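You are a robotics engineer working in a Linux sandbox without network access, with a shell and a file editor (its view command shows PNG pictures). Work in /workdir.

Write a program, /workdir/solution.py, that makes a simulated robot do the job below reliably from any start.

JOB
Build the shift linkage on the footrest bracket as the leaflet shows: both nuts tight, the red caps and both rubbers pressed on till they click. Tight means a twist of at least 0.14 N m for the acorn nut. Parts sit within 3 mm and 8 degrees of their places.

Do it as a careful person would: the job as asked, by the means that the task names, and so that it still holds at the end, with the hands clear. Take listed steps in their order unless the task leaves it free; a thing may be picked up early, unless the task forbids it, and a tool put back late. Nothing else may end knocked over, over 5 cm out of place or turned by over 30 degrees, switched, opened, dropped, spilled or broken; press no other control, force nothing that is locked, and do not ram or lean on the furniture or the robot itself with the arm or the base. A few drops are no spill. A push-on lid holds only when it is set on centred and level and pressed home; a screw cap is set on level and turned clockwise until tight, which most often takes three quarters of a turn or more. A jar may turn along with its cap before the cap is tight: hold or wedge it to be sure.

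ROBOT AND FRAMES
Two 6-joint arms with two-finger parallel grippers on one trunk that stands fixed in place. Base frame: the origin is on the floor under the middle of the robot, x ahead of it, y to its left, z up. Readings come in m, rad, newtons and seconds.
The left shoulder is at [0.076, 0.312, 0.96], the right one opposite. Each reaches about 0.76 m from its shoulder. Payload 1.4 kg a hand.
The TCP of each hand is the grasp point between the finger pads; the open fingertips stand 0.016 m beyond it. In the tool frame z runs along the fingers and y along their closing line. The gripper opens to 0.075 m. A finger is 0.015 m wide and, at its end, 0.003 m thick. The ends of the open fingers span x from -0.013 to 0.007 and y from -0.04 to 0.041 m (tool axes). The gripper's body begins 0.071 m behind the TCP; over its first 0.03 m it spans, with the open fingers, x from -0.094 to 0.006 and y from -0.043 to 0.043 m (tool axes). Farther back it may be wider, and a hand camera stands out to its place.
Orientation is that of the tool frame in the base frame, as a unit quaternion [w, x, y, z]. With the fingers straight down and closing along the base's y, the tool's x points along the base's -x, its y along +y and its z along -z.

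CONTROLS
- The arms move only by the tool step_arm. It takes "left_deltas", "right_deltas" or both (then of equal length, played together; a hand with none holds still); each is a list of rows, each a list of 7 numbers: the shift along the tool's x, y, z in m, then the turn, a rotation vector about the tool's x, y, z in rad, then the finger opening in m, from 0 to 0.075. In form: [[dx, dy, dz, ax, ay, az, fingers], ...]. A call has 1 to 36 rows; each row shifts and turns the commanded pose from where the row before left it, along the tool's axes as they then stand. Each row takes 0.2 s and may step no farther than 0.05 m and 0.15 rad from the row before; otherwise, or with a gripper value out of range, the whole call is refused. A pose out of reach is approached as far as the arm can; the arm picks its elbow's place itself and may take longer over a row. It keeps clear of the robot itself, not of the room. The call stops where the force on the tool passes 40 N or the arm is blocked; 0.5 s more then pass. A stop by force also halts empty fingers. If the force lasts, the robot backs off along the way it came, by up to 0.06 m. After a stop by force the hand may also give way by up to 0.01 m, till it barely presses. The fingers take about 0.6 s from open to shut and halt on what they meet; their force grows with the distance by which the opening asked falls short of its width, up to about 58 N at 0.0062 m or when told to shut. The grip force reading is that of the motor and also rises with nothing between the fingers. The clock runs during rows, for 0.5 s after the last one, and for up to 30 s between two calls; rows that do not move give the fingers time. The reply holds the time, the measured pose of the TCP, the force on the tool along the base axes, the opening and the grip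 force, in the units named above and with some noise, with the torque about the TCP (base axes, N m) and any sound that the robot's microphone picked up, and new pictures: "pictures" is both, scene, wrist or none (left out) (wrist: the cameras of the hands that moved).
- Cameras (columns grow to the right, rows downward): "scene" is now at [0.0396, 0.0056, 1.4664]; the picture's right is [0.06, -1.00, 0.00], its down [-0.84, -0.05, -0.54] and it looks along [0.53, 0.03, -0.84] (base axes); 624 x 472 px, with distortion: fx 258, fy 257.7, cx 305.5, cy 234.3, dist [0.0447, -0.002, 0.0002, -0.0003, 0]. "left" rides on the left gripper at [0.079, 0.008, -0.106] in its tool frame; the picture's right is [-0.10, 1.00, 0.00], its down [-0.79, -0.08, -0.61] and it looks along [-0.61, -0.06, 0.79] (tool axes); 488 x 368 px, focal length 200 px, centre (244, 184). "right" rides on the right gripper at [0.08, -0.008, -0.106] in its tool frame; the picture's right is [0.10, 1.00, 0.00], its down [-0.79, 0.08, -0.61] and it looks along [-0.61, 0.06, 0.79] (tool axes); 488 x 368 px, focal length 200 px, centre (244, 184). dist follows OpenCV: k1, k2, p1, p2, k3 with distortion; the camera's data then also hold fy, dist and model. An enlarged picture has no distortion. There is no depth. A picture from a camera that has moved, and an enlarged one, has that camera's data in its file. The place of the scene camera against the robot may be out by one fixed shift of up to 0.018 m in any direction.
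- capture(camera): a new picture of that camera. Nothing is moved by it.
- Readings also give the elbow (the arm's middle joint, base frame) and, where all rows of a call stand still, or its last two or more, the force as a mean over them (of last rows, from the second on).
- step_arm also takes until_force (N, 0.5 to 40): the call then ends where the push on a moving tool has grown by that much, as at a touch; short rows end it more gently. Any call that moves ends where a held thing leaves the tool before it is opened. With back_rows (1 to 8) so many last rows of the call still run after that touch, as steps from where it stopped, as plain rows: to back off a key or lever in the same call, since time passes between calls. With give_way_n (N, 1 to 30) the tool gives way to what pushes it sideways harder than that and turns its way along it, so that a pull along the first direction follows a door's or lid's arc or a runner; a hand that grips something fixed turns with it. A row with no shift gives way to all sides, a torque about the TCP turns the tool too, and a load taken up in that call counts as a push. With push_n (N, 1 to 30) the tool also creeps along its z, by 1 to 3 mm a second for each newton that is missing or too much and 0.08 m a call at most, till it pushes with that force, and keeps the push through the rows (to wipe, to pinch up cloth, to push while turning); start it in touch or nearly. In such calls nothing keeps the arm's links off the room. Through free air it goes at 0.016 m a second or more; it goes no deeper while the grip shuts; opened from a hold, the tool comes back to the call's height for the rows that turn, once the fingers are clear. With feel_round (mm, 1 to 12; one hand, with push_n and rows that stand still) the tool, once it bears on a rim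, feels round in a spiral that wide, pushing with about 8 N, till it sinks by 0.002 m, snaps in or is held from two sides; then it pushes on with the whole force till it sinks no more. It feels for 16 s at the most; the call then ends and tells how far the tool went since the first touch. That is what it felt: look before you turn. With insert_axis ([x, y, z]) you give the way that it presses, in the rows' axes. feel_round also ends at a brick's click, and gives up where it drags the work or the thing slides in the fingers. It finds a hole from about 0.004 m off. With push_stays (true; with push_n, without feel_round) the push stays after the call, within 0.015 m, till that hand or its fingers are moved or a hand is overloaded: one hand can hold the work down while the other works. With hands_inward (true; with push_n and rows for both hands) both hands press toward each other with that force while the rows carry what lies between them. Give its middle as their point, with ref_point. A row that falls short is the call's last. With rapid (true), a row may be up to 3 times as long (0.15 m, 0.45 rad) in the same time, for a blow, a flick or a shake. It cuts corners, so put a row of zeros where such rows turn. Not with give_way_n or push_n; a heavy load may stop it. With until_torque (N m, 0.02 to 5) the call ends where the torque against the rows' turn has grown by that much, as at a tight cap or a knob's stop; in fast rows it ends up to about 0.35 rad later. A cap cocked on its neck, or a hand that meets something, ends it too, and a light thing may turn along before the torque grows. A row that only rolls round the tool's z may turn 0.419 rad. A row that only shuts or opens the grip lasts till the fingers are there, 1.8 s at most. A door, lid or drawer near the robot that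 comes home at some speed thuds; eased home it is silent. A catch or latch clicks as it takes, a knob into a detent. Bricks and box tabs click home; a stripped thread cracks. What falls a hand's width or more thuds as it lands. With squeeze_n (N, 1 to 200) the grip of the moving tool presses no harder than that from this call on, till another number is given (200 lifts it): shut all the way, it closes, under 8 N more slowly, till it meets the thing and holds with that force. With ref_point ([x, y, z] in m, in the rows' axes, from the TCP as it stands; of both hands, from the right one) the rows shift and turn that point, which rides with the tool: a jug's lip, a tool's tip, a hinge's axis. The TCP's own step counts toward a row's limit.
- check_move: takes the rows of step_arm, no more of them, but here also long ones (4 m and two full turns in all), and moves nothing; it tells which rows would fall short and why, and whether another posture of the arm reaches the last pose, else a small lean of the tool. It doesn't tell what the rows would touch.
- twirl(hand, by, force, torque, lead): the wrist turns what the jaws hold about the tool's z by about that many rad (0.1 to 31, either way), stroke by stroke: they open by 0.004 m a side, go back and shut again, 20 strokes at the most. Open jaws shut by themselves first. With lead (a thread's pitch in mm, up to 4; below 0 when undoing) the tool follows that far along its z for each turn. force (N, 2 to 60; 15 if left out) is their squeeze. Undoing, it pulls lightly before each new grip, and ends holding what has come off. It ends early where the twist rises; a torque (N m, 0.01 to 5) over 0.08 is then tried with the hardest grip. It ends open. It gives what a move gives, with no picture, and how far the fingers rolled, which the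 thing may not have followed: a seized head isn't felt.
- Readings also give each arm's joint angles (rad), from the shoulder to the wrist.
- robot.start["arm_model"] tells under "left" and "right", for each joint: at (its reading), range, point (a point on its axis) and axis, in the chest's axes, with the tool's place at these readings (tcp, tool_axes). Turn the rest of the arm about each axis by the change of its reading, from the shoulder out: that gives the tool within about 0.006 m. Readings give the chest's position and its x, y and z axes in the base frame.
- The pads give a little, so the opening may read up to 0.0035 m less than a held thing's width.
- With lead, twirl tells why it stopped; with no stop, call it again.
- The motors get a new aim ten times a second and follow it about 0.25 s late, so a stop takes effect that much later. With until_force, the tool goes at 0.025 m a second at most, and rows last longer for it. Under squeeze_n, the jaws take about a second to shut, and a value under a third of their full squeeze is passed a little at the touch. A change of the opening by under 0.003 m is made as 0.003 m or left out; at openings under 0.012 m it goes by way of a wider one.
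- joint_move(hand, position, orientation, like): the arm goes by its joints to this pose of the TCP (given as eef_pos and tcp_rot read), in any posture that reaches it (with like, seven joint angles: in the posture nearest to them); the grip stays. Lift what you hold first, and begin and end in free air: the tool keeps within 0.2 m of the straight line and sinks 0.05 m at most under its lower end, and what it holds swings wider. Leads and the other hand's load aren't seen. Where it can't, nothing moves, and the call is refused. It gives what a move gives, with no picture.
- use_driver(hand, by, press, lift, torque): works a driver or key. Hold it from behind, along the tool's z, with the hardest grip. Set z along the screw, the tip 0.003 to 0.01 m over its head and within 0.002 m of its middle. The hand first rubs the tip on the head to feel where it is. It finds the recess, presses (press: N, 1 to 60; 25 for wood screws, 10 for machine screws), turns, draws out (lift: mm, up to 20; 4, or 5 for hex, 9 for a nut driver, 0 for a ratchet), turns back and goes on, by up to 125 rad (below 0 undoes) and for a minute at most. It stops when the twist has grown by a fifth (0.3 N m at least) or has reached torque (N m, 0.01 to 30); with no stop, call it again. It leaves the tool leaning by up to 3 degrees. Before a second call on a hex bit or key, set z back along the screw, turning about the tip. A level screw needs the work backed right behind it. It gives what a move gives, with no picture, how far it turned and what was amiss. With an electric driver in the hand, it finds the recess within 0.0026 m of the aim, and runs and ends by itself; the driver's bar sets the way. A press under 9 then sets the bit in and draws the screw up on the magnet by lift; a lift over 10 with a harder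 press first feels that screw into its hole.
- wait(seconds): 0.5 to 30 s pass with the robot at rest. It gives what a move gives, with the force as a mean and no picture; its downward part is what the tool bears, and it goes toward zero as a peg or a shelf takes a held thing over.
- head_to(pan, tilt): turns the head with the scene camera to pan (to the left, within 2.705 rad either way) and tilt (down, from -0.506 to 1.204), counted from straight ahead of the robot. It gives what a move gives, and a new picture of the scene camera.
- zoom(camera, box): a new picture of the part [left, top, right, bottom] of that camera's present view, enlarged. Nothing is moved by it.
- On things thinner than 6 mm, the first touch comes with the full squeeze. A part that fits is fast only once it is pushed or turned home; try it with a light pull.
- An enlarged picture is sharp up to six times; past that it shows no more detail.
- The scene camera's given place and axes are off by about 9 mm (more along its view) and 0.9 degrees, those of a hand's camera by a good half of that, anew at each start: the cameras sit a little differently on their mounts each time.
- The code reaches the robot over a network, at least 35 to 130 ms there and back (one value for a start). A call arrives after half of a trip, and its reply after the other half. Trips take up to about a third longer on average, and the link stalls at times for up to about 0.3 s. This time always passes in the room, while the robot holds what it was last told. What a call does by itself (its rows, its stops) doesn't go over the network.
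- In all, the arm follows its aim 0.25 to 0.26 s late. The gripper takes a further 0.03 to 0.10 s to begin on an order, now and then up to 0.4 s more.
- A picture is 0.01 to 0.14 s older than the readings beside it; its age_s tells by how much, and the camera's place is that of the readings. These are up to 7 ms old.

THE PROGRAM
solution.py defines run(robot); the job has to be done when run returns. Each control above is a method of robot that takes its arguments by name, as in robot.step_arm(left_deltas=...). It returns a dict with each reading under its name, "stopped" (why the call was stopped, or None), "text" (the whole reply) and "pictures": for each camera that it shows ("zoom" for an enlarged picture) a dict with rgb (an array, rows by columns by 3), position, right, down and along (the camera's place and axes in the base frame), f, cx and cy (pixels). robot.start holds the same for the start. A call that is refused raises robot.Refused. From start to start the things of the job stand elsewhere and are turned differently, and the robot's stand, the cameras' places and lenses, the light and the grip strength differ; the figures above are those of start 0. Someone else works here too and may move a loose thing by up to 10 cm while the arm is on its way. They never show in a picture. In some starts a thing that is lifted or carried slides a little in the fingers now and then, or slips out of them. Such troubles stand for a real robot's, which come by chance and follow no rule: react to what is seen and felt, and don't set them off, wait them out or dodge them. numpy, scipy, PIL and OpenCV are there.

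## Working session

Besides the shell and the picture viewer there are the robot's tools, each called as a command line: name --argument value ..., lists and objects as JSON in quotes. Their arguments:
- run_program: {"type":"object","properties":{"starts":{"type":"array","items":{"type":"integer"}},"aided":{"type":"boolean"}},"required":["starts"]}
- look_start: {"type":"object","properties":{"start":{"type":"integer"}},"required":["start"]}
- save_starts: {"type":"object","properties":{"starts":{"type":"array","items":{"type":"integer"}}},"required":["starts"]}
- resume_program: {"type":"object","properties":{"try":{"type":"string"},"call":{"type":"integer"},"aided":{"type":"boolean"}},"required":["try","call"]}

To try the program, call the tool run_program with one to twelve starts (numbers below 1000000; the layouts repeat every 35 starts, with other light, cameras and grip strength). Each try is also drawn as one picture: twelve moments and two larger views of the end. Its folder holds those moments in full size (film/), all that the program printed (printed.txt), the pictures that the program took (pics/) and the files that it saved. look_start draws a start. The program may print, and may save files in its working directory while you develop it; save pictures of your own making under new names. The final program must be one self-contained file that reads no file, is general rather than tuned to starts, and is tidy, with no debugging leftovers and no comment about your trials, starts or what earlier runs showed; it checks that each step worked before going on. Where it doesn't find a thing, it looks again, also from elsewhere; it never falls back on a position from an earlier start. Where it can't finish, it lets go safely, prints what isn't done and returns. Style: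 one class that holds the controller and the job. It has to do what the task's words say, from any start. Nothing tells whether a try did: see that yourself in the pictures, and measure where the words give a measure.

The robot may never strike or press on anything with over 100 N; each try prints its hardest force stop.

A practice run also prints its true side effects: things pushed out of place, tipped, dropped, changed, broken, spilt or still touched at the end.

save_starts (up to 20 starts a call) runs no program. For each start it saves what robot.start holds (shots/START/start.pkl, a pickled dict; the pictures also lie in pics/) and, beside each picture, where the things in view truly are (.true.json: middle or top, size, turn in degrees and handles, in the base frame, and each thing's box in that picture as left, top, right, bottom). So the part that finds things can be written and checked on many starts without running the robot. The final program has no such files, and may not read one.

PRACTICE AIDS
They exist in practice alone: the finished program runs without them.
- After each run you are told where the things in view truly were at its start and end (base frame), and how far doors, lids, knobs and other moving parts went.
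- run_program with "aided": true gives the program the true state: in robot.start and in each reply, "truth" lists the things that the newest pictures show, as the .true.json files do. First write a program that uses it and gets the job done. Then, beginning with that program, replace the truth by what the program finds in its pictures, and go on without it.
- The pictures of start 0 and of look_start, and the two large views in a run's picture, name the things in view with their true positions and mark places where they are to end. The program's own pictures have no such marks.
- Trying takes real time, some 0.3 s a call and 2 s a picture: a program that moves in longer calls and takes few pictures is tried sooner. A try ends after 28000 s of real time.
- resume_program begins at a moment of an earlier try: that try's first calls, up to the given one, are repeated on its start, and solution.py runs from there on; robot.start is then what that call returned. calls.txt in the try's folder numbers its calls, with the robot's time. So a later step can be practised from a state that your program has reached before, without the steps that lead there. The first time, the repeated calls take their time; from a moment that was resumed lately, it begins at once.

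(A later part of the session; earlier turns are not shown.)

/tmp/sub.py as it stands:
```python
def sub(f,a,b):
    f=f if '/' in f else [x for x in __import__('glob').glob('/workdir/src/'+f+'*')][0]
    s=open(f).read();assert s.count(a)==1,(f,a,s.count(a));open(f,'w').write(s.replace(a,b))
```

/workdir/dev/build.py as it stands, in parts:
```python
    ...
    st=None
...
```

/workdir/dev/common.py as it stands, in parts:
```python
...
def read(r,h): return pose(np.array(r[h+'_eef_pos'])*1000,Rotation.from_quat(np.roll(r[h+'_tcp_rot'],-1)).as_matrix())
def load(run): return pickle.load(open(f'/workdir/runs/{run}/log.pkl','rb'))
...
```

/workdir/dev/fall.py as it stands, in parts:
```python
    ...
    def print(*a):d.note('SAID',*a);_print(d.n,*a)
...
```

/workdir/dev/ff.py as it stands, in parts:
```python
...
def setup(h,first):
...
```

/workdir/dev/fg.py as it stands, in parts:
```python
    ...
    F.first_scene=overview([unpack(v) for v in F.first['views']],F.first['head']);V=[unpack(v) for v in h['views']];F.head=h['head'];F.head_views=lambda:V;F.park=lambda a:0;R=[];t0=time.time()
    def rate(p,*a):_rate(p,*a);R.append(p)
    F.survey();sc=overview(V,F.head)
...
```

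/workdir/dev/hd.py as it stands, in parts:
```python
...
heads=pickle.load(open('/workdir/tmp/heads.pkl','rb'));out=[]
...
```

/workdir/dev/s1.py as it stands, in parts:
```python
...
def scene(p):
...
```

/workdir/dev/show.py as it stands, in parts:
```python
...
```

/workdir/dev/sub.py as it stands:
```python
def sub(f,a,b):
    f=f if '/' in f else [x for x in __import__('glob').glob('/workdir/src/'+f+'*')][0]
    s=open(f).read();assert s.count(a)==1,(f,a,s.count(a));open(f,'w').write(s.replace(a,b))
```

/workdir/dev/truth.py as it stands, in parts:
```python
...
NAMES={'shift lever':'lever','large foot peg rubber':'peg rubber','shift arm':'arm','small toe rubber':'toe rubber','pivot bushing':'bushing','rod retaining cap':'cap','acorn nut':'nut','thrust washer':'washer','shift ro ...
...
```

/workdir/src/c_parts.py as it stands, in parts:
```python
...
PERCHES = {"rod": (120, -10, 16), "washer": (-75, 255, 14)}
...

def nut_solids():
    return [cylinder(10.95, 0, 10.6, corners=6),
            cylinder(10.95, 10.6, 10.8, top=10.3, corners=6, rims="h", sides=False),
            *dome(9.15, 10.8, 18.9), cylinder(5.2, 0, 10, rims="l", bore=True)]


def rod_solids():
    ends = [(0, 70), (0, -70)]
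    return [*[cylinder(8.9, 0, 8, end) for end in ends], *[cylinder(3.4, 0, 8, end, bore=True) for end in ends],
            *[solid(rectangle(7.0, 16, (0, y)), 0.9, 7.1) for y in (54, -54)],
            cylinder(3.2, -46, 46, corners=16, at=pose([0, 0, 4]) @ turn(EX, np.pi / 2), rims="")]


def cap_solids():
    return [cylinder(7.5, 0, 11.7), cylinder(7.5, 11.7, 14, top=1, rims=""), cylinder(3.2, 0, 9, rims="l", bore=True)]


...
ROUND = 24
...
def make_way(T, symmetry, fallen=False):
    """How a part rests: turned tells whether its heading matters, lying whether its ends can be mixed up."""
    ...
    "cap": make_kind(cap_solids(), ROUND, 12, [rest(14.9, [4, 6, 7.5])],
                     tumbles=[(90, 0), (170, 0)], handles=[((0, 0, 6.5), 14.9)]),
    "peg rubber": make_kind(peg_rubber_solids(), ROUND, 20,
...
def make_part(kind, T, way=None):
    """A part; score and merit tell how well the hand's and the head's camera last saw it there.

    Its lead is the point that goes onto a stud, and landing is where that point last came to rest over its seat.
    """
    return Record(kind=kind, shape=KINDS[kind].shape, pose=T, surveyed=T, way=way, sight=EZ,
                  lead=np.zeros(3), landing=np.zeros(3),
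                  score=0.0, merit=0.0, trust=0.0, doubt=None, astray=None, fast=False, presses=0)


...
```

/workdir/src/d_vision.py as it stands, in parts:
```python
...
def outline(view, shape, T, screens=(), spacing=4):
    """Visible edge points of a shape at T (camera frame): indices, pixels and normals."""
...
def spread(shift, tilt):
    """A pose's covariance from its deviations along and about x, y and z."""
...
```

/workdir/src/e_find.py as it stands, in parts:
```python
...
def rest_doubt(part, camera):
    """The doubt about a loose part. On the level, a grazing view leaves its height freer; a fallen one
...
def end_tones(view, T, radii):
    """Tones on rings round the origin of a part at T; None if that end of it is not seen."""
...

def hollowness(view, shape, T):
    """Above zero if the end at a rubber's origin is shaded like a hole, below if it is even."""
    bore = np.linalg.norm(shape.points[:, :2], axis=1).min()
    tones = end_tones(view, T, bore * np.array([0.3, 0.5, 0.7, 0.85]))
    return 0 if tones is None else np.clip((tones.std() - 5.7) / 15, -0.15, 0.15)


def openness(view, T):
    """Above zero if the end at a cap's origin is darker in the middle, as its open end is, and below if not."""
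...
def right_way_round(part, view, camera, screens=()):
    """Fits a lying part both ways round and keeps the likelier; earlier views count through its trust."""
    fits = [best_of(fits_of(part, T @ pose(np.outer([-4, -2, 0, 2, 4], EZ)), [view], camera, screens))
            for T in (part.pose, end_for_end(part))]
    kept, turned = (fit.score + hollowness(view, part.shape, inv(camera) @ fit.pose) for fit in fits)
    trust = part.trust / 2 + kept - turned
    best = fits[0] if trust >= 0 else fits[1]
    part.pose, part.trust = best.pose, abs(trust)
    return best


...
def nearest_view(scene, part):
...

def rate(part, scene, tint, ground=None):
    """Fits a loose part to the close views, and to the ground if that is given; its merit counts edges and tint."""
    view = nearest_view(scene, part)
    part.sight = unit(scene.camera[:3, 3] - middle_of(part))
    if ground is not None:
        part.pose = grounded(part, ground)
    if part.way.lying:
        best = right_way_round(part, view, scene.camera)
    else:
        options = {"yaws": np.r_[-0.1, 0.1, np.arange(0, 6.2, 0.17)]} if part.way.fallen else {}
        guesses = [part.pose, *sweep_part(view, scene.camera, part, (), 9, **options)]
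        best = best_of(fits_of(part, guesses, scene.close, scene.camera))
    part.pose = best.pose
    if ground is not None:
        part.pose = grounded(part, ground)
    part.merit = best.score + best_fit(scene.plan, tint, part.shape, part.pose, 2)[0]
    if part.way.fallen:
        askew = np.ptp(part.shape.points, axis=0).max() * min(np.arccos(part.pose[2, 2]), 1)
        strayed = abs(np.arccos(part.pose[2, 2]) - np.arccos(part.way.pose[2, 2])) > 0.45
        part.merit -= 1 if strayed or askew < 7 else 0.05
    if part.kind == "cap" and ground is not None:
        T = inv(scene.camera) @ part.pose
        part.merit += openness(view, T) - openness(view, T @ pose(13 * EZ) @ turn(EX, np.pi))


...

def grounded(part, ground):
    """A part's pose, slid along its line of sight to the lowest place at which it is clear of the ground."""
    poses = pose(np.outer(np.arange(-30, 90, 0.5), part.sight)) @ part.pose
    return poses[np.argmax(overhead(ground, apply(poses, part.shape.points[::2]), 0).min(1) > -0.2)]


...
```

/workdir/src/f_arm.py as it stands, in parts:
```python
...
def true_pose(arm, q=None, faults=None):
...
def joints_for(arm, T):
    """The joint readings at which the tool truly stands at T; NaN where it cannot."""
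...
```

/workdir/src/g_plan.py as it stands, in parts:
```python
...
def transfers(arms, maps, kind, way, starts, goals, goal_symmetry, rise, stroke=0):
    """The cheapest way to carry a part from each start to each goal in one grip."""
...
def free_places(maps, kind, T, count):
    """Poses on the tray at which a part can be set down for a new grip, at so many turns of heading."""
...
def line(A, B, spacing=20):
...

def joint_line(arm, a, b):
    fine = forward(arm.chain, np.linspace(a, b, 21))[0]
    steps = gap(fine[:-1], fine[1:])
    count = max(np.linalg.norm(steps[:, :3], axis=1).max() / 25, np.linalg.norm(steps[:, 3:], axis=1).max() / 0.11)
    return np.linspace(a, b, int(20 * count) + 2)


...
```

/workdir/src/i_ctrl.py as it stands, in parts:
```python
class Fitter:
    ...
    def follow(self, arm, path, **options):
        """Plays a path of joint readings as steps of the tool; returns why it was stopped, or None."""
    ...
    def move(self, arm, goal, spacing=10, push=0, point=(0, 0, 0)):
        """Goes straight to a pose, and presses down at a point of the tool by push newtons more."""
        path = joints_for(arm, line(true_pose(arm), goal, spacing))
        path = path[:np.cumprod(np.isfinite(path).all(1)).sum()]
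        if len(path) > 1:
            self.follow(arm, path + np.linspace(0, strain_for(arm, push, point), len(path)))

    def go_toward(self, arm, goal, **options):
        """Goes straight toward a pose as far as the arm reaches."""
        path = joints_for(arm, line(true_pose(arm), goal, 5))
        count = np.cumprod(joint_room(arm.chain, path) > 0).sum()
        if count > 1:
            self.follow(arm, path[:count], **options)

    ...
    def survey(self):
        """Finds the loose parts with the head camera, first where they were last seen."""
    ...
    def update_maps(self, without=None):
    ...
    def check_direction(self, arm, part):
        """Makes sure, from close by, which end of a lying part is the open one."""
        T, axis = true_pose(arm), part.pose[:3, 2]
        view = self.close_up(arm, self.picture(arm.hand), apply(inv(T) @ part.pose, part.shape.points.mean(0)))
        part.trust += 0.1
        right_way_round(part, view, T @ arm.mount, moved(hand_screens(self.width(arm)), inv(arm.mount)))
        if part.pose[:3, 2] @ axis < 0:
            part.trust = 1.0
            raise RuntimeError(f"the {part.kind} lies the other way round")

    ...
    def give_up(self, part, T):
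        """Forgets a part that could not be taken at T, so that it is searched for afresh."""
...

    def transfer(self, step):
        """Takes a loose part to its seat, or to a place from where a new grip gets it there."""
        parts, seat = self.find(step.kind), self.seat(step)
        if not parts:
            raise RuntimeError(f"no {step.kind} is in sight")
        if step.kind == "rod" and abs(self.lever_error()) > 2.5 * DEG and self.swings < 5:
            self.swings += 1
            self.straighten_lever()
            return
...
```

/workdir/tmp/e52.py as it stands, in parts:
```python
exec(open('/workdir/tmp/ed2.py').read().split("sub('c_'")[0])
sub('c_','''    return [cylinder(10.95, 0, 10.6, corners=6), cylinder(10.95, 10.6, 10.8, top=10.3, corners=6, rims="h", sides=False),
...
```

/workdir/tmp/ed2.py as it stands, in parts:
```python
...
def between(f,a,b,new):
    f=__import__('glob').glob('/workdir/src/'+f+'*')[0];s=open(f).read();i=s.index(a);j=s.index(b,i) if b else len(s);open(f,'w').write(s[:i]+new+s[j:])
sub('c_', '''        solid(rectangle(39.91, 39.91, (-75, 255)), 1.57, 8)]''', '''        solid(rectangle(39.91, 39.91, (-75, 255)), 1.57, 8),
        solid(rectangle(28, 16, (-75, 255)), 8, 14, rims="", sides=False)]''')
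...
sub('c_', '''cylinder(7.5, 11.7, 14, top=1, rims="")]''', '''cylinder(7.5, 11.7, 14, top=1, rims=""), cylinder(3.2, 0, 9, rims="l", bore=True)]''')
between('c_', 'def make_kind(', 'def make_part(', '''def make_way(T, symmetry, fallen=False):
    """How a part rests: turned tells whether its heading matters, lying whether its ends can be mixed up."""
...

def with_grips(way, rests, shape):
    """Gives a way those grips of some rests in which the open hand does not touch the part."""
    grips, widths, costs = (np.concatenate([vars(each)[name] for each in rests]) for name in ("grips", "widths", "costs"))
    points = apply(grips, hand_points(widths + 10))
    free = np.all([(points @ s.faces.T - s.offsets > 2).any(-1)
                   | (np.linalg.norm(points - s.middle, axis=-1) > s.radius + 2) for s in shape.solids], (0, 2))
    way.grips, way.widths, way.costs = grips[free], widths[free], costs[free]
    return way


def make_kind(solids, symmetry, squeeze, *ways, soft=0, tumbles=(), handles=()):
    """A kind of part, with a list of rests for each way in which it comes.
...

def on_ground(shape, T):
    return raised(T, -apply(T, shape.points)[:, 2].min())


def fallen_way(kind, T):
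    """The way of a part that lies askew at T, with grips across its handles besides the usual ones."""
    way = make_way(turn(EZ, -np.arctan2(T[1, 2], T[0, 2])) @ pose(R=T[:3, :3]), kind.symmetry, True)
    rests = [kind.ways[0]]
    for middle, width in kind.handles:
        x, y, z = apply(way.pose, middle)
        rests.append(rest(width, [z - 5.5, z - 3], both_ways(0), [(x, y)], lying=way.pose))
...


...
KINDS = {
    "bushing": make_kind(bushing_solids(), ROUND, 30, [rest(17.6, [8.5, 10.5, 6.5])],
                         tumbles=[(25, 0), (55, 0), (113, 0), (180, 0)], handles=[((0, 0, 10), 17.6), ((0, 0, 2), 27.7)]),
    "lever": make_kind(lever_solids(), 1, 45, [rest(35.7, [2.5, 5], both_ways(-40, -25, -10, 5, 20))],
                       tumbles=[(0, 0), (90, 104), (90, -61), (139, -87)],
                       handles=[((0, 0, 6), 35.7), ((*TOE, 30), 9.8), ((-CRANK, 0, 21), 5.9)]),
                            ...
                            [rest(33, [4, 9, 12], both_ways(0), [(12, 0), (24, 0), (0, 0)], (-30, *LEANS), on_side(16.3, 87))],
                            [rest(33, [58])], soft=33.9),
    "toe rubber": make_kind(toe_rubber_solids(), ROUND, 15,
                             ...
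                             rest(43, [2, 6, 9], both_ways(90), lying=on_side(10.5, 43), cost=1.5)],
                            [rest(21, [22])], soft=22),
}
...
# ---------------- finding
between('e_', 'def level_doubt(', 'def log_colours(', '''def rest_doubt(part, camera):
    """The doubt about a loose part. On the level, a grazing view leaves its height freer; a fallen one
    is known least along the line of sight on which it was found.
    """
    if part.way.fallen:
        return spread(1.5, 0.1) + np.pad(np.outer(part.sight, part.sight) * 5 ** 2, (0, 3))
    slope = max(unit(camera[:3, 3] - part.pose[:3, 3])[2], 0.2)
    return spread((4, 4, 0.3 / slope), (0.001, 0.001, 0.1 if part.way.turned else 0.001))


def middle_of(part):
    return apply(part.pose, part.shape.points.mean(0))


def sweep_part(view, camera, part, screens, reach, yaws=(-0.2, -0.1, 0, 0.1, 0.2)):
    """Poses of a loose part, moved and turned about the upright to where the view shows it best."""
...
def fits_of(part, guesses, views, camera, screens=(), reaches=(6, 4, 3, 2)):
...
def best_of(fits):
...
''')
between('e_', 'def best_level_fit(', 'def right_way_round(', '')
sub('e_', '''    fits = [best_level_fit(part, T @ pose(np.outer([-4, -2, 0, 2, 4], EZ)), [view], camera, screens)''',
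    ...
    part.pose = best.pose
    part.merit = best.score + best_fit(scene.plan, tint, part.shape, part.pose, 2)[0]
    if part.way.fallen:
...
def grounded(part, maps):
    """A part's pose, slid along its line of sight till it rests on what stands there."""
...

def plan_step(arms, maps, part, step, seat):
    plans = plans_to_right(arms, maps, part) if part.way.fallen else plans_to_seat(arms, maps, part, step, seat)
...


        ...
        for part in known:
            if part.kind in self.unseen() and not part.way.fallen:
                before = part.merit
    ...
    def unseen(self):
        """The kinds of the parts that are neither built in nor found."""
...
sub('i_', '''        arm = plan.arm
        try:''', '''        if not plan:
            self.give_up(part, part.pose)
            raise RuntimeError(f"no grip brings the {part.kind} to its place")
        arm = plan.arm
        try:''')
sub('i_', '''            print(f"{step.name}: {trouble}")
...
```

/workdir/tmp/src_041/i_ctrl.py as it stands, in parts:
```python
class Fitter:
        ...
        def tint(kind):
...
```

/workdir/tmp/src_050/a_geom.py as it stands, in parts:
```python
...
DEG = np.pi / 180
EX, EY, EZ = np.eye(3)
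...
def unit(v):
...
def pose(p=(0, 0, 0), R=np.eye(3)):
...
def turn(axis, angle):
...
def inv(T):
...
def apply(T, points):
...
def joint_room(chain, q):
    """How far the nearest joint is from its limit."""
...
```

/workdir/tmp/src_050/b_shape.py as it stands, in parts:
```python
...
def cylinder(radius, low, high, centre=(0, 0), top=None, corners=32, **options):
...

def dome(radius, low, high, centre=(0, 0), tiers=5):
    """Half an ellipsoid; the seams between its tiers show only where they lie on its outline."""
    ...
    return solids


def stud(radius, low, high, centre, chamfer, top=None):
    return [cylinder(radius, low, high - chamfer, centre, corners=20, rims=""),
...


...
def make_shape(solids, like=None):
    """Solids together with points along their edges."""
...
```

```bash
cd /workdir && grep -n "sight" src/*.py | grep -v '"""' | cut -c1-150; cat > tmp/e53.py <<'EOF'
exec(open('/workdir/tmp/ed2.py').read().split("sub('c_'")[0])
between('b_','def dome(','def stud(','''def dome(radii, levels):
    """A rounded top; the seams between its tiers show only where they lie on its outline."""
    solids = [cylinder(radius, low, high, top=top, corners=24, rims="h")
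              for radius, top, low, high in zip(radii, radii[1:], levels, levels[1:])]
    for lower, upper in zip(solids, solids[1:] + solids[-1:]):
        lower.edges[:24, 9:12], lower.edges[:24, 12] = upper.faces[:24], 1
    return solids


''')
between('c_','def nut_solids(','def rod_solids(','''def nut_solids():
    angles = np.linspace(0, 1.45, 6)
    return [cylinder(10.95, 0, 10.6, corners=6),
            cylinder(10.95, 10.6, 10.8, top=10.3, corners=6, rims="h", sides=False),
            *dome(9.15 * np.cos(angles), 10.8 + 8.1 * np.sin(angles)), cylinder(5.2, 0, 10, rims="l", bore=True)]


''')
sub('c_','''    return [cylinder(7.5, 0, 11.7), cylinder(7.5, 11.7, 14, top=1, rims=""), cylinder(3.2, 0, 9, rims="l", bore=True)]''',
'''    return [cylinder(7.5, 0, 11.7), *dome((7.5, 3.8, 0.7), (11.7, 13.7, 14)), cylinder(3.2, 0, 9, rims="l", bore=True)]''')
between('c_','def make_way(','def with_grips(','''def make_way(T, symmetry, two_ended, fallen=False):
    """How a part rests: turned tells whether its heading matters, lying whether its ends can be mixed up."""
    lying = two_ended and abs(T[2, 2]) < 0.5
    return Record(pose=T, fallen=fallen, lying=lying, turned=symmetry < ROUND or lying or fallen)


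''')
between('c_','def make_kind(','def on_ground(','''def make_kind(solids, symmetry, squeeze, *ways, two_ended=False, soft=0, tumbles=(), handles=()):
    """A kind of part, with a list of rests for each way in which it comes.

    One that is two-ended looks much the same from its open and its closed end, and soft is the diameter of
    one that gives in a grip. tumbles are the tilts and spins, in degrees, at which it may lie after a fall,
    and handles the middles and diameters of round places to take it by then.
    """
    shape = make_shape(solids)
    middle = pose(-shape.points.mean(0))
    fallen = [turn(EY, tilt * DEG) @ turn(EZ, spin * DEG) @ middle for tilt, spin in tumbles]
    return Record(shape=shape, symmetry=symmetry, squeeze=squeeze, two_ended=two_ended, soft=soft, handles=handles,
                  ways=[with_grips(make_way(rests[0].pose, symmetry, two_ended), rests, shape) for rests in ways],
                  tumbles=[make_way(on_ground(shape, T), symmetry, two_ended, True) for T in fallen])


''')
sub('c_','''pose(R=T[:3, :3]), kind.symmetry, True)''','''pose(R=T[:3, :3]), kind.symmetry, kind.two_ended, True)''')
sub('c_','''tumbles=[(90, 0), (170, 0)], handles''','''two_ended=True, tumbles=[(90, 0), (170, 0)], handles''')
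sub('c_','''soft=33.9),''','''two_ended=True, soft=33.9),''')
sub('c_','''soft=22),''','''two_ended=True, soft=22),''')
sub('c_','''way=way, sight=EZ,
                  lead=np.zeros(3), landing=np.zeros(3),
''','''way=way, lead=np.zeros(3), landing=np.zeros(3),
''')
between('e_','def rest_doubt(','def middle_of(','''def rest_doubt(part, camera):
    """The doubt about a loose part. On the level, a grazing view leaves its height freer; a fallen one
    that is not yet rated may lie anyhow, and is known least along the line of sight.
    """
    sight = unit(camera[:3, 3] - middle_of(part))
    if part.way.fallen and not part.merit:
        return spread(1.5, 0.1) + np.pad(np.outer(sight, sight) * 5 ** 2, (0, 3))
    tilt = 0.015 if part.way.fallen else 0.001
    return spread((4, 4, 0.3 / max(sight[2], 0.2)), (tilt, tilt, 0.1 if part.way.turned else 0.001))


''')
between('e_','def hollowness(','def right_way_round(','''def hollowness(view, part, T):
    """Above zero if the end at the origin of a two-ended part at T is shaded like a hole, below if it is even."""
    if part.kind == "cap":
        tones = end_tones(view, T, [1, 2, 4.8, 5.8])
        return 0 if tones is None else np.clip(2.5 * (0.94 - tones[:2].mean() / tones[2:].mean()), -0.3, 0.3)
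    bore = np.linalg.norm(part.shape.points[:, :2], axis=1).min()
    tones = end_tones(view, T, bore * np.array([0.3, 0.5, 0.7, 0.85]))
    return 0 if tones is None else np.clip((tones.std() - 5.7) / 15, -0.15, 0.15)


''')
sub('e_','''hollowness(view, part.shape, inv(camera)''','''hollowness(view, part, inv(camera)''')
between('e_','def rate(','    part.merit = best.score','''def rate(part, scene, tint, ground=None):
    """Fits a loose part to the close views, and to the ground if that is given; its merit counts edges and tint."""
    view = nearest_view(scene, part)
    if ground is not None:
        part.pose = grounded(part, ground, scene.camera)
    if not part.way.lying or part.way.fallen and not part.merit:
        options = {"yaws": np.r_[-0.1, 0.1, np.arange(0, 6.2, 0.17)]} if part.way.fallen else {}
        guesses = [part.pose, *sweep_part(view, scene.camera, part, (), 9, **options)]
        best = best_of(fits_of(part, guesses, scene.close, scene.camera))
        part.pose = best.pose
    if part.way.lying:
        best = right_way_round(part, view, scene.camera)
    if ground is not None:
        part.pose = grounded(part, ground, scene.camera)
''')
sub('e_','''    if part.kind == "cap" and ground is not None:
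        T = inv(scene.camera) @ part.pose
        part.merit += openness(view, T) - openness(view, T @ pose(13 * EZ) @ turn(EX, np.pi))''','''    if part.kind == "cap" and (ground is not None or part.way.fallen):
        T = inv(scene.camera) @ part.pose
        part.merit += (hollowness(view, part, T) - hollowness(view, part, T @ pose(13 * EZ) @ turn(EX, np.pi))) / 2''')
sub('e_','''def grounded(part, ground):
    """A part's pose, slid along its line of sight to the lowest place at which it is clear of the ground."""
    poses = pose(np.outer(np.arange(-30, 90, 0.5), part.sight)) @ part.pose''','''def grounded(part, ground, camera):
    """A part's pose, slid along the line of sight to the lowest place at which it is clear of the ground."""
    poses = pose(np.outer(np.arange(-30, 90, 0.5), unit(camera[:3, 3] - middle_of(part)))) @ part.pose''')
sub('i_','''            if part.kind in self.unseen() and not part.way.fallen:''','''            if part.kind in self.unseen() and (part.way.lying or not part.way.fallen):''')
sub('i_','''        T, axis = true_pose(arm), part.pose[:3, 2]
''','''        T, before = true_pose(arm), part.pose
''')
sub('i_','''        if part.pose[:3, 2] @ axis < 0:
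            part.trust = 1.0
''','''        if part.pose[:3, 2] @ before[:3, 2] < 0:
            part.trust = 1.0
            self.missed.append(before)
''')
# joint limits
sub('i_','''        path = joints_for(arm, line(true_pose(arm), goal, spacing))
        path = path[:np.cumprod(np.isfinite(path).all(1)).sum()]
''','''        path = path_toward(arm, goal, spacing)
''')
sub('i_','''        path = joints_for(arm, line(true_pose(arm), goal, 5))
        count = np.cumprod(joint_room(arm.chain, path) > 0).sum()
        if count > 1:
            self.follow(arm, path[:count], **options)''','''        path = path_toward(arm, goal, 5)
        if len(path) > 1:
            self.follow(arm, path, **options)''')
sub('g_','''def joint_line(''','''def path_toward(arm, goal, spacing):
    """Joint readings along the straight line to a pose, as far as the joints' ranges allow."""
    path = joints_for(arm, line(true_pose(arm), goal, spacing))
    room = joint_room(arm.chain, path)
    return path[:np.cumprod(room > np.clip(room[0] - 0.005, -0.5, 0)).sum()]


def joint_line(''')
# making room
sub('g_','''def plan_step(''','''def plan_aside(arms, maps, part, crowded):
    """A transfer that takes a part out of the way of a crowded one, or None."""
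    kind = KINDS[part.kind]
    places = free_places(maps, kind, part.way.pose, 18 if part.way.turned else 1)
    places = places[np.linalg.norm(places[:, :2, 3] - middle_of(crowded)[:2], axis=1) > 100]
    plans = transfers(arms, maps, kind, part.way, part.pose[None], places, kind.symmetry, 30) if len(places) else {}
    return min((Record(**vars(plan), way=part.way) for plan in plans.values()), default=None,
               key=lambda plan: plan.cost + np.linalg.norm(plan.goal[:2, 3] - part.pose[:2, 3]) / 300)


def plan_step(''')
sub('i_','''        if not plan:
            self.give_up(part, part.pose)
            raise RuntimeError(f"no grip brings the {part.kind} to its place")
        arm = plan.arm
''','''        if not plan:
            part, plan = self.make_room(part)
        arm = plan.arm
''')
sub('i_','''    def transfer(self, step):''','''    def make_room(self, part):
        """For a part that no grip brings to its place: a neighbour, and the plan for setting that aside."""
        def distance(other):
            return np.linalg.norm(apply(other.pose, other.shape.points) - middle_of(part), axis=1).min()

        for other in sorted(self.loose, key=distance):
            if other is not part and other.kind not in PERCHES and not other.way.fallen and distance(other) < 55:
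                self.update_maps(without=other)
                plan = plan_aside(self.arms, self.maps, other, part)
                if plan:
                    return other, plan
        self.give_up(part, part.pose)
        raise RuntimeError(f"no grip brings the {part.kind} to its place")

    def transfer(self, step):''')
EOF
python3 tmp/e53.py; export OMP_NUM_THREADS=1; python3 dev/fg.py 051_start2:cap1 051_start2:cap3 051_start2:cap5 051_start3:cap0 051_start3:cap2 051_start14:cap2 051_start10:cap0 051_start11:cap0 | cut -c1-200; awk 'length>120{print FILENAME":"FNR": "length}' src/*.py
```

```text
src/c_parts.py:263:    return Record(kind=kind, shape=KINDS[kind].shape, pose=T, surveyed=T, way=way, sight=EZ,
src/e_find.py:62:def along_sight(part, fitted, eye, down):
src/e_find.py:116:    is known least along the line of sight on which it was found.
src/e_find.py:119:        return spread(1.5, 0.1) + np.pad(np.outer(part.sight, part.sight) * 5 ** 2, (0, 3))
src/e_find.py:290:    part.sight = unit(scene.camera[:3, 3] - middle_of(part))
src/e_find.py:332:    poses = pose(np.outer(np.arange(-30, 90, 0.5), part.sight)) @ part.pose
src/f_arm.py:77:def note_sighting(arm, T, information):
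src/i_ctrl.py:151:        raise RuntimeError("the bracket is not in sight")
src/i_ctrl.py:296:            note_sighting(arm, T, information)
src/i_ctrl.py:304:                    thing.pose = along_sight(thing, found.pose, arm.mount[:3, 3], T[2, :3])
src/i_ctrl.py:436:            sight = unit(R @ (part.pose[:3, 3] - arm.mount[:3, 3]))
src/i_ctrl.py:437:            offset = shift * unit(sight * [1, 1, 0]) + np.mean(strays, 0)
src/i_ctrl.py:443:            farther = np.clip((height - part.landing[2]) * sight[2] / (sight[2] ** 2 + 0.05), *slack)
src/i_ctrl.py:445:            slide = sight * (0 if KINDS[part.kind].soft else farther)
src/i_ctrl.py:683:            raise RuntimeError(f"no {step.kind} is in sight")
051_start2:cap1 4s ['1.93 t0/0 e1', '1.72 t88/88 e1'] | ['1.93 t0/0 e1', '1.78 t0/0 e1', '1.72 t88/88 e1', '1.72 t88/88 e1', '1.68 t88/88 e1', '1.68 t88/88 e1', '1.49 t0/88 e1']
051_start2:cap3 4s ['1.92 t0/0 e1', '1.52 t89/88 e1'] | ['1.92 t0/0 e1', '1.77 t0/0 e1', '1.52 t89/88 e1', '1.52 t89/88 e1', '1.52 t98/88 e2', '1.52 t98/88 e2', '1.50 t0/88 e1']
051_start2:cap5 4s ['1.91 t0/0 e1', '1.54 t89/88 e1'] | ['1.91 t0/0 e1', '1.76 t0/0 e1', '1.54 t89/88 e1', '1.54 t89/88 e1', '1.49 t89/88 e1', '1.49 t89/88 e1', '1.44 t0/88 e0']
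051_start3:cap0 4s ['1.90 t0/0 e1', '1.72 t0/88 e1'] | ['1.90 t0/0 e1', '1.90 t0/0 e1', '1.77 t0/0 e2', '1.72 t0/88 e1', '1.72 t0/88 e1', '1.70 t90/88 e1', '1.70 t90/88 e1']
051_start3:cap2 4s ['1.88 t0/0 e1', '1.86 t90/88 e1'] | ['1.88 t0/0 e1', '1.88 t0/0 e1', '1.86 t90/88 e1', '1.86 t90/88 e1', '1.85 t90/88 e1', '1.85 t90/88 e1', '1.73 t0/0 e1']
051_start14:cap2 4s ['1.73 t87/88 e1', '1.51 t0/0 e1'] | ['1.73 t87/88 e1', '1.72 t87/88 e1', '1.51 t0/0 e1', '1.43 t0/0 e1', '1.43 t0/0 e1', '1.37 t0/88 e1', '1.25 t95/0 e14']
051_start10:cap0 4s ['1.93 t0/0 e1', '1.62 t90/90 e1'] | ['1.93 t0/0 e1', '1.81 t0/0 e2', '1.62 t90/90 e1', '1.62 t90/90 e1', '1.59 t90/90 e1', '1.59 t90/90 e1', '1.48 t0/90 e2']
051_start11:cap0 4s ['1.90 t0/0 e1', '1.46 t93/88 e1'] | ['1.90 t0/0 e1', '1.90 t0/0 e1', '1.79 t0/0 e2', '1.46 t93/88 e1', '1.46 t93/88 e1', '1.41 t94/88 e1', '1.41 t94/88 e1']
src/c_parts.py:265: 121
```

```bash
cd /workdir && export OMP_NUM_THREADS=1 && python3 - <<'EOF'
exec(open('/workdir/tmp/ed2.py').read().split("sub('c_'")[0])
sub('e_','''        part.merit += (hollowness(view, part, T) - hollowness(view, part, T @ pose(13 * EZ) @ turn(EX, np.pi))) / 2''','''        part.merit += hollowness(view, part, T) - hollowness(view, part, T @ pose(13 * EZ) @ turn(EX, np.pi)) / 2''')
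sub('c_','''way=way, lead=np.zeros(3), landing=np.zeros(3),
                  score=0.0, merit=0.0, trust=0.0, doubt=None,''','''way=way,
                  lead=np.zeros(3), landing=np.zeros(3), score=0.0, merit=0.0, trust=0.0,
                  doubt=None,''')
EOF
cat > tmp/t55.py <<'EOF'
__name__='x';exec(open('/workdir/dev/ff.py').read())
import glob;kind=sys.argv[2];seen=set();_rate=rate
for r in sorted(glob.glob('/workdir/runs/051*'))[int(sys.argv[1])::2]:
    H=pickle.load(open(r+'/heads.pkl','rb'))
    for h in H[1:]:
        T=[(np.array(t['centre'])*1000-h['S'],t['tilt']) for t in h['things'] if NAMES.get(t['name'])==kind];keys={(r,*(c//5),t//20) for c,t in T}
        if keys<=seen:continue
        F=setup(h,H[1]);F.troubled={kind};R=[]
        def rate(p,*a):_rate(p,*a);R.append(p)
        F.survey()
        for c,t in T:
            if (r,*(c//5),t//20) in seen:continue
            P=[(p.merit,np.arccos(min(1,p.pose[2,2]))/DEG) for p in R if p.kind==kind and np.linalg.norm(middle_of(p)-c)<15]
            print(r[-7:],h['n'],c[:2].round(),t,*[f'{max([m for m,a in P if lo<=a<hi],default=0):.2f}' for lo,hi in((0,10),(10,110),(110,181))])
        seen|=keys
EOF
python3 tmp/t55.py 0 cap > tmp/o1 & python3 tmp/t55.py 1 cap > tmp/o2; wait; cat tmp/o1 tmp/o2 | awk '{print $(NF-3),$(NF-2),$(NF-1),$NF}' | sort -n | paste - - - -;  python3 tmp/t55.py 0 nut > tmp/o1 & python3 tmp/t55.py 1 nut > tmp/o2; wait; echo;cat tmp/o1 tmp/o2 | awk '{print $(NF-3),$(NF-2),$(NF-1),$NF}' | sort -n | paste - - - -
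```

```text
0 1.67 1.61 1.09	0 1.89 0.00 0.00	0 1.89 0.00 0.00	0 1.92 0.00 0.00
0 1.92 0.00 0.00	0 1.93 0.00 0.00	0 1.93 0.00 0.00	0 1.93 1.36 1.24
0 1.94 0.00 0.00	0 1.94 0.00 0.00	0 1.94 0.00 0.00	0 1.94 1.47 1.32
0 1.95 0.00 0.00	0 1.96 0.00 0.00	0 1.96 1.45 1.26	0 1.97 0.00 0.00
0 1.97 1.58 1.26	0 1.98 0.00 0.00	0 1.98 0.00 0.00	0 1.98 1.55 1.25
0 1.99 0.00 0.00	0 2.01 0.00 0.00	88 1.37 1.73 0.94	88 1.39 1.86 1.19
88 1.45 1.82 1.16	88 1.49 1.86 1.14	88 1.50 1.52 1.00	88 1.51 1.62 0.98
88 1.77 1.90 1.08	88 1.86 1.95 1.21	90 1.48 1.62 0.93	180 1.62 1.55 2.04
180 1.63 1.42 2.03	180 1.64 1.76 2.06	180 1.65 1.63 2.10	180 1.66 1.54 2.02
180 1.67 1.63 2.05			

0 1.31 0.00 0.00	0 1.35 0.00 0.00	0 1.35 0.00 0.00	0 1.41 0.00 0.00
0 1.41 0.00 0.00	0 1.42 0.00 0.00	0 1.42 0.00 0.00	0 1.43 0.00 0.00
0 1.43 0.00 0.00	0 1.45 0.00 0.00	0 1.46 1.18 1.35	0 1.46 1.20 1.27
0 1.50 0.00 0.00	0 1.51 0.00 0.00	0 1.51 0.00 0.00	0 1.51 1.27 1.38
0 1.52 0.00 0.00	0 1.53 1.26 1.31	0 1.54 0.00 0.00	0 1.54 0.00 0.00
0 1.72 1.40 1.51	90 0.97 1.17 1.02	90 1.04 1.23 1.16	90 1.10 1.28 1.14
90 1.14 1.31 1.09	90 1.19 1.42 1.14	90 1.22 1.46 1.34	90 1.23 1.39 1.25
90 1.26 1.44 1.28	90 1.28 1.43 1.28	124 1.00 0.98 1.19	
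```

```bash
cd /workdir && python3 dev/build.py r1 && python3 -c "import ast;ast.parse(open('solution.py').read())" && cat dev/r1.py dev/x0.py | head -20; awk 'length>120{print FILENAME":"FNR": "length}' src/*.py; rm -rf runs/04[0-6]*/looks.pkl; cp -r src tmp/src_052
```

```text
_print=print
def run(robot):
    global print
    d=Dev(robot,STATE);t0=time.time()
    def print(*a):d.note('SAID',*a);_print(d.n,*a)
    try:d.work()
    except Exception:print(traceback.format_exc()[-600:])
    finally:d.checkpoint('end');d.finish();_print(f'{time.time()-t0:.0f}s real {time.process_time():.0f}s cpu')
def run(robot):
    d=Dev(robot,STATE)
    try:test(d,*d.arms)
    except Exception:d.say(traceback.format_exc()[-700:])
    finally:d.finish()
```

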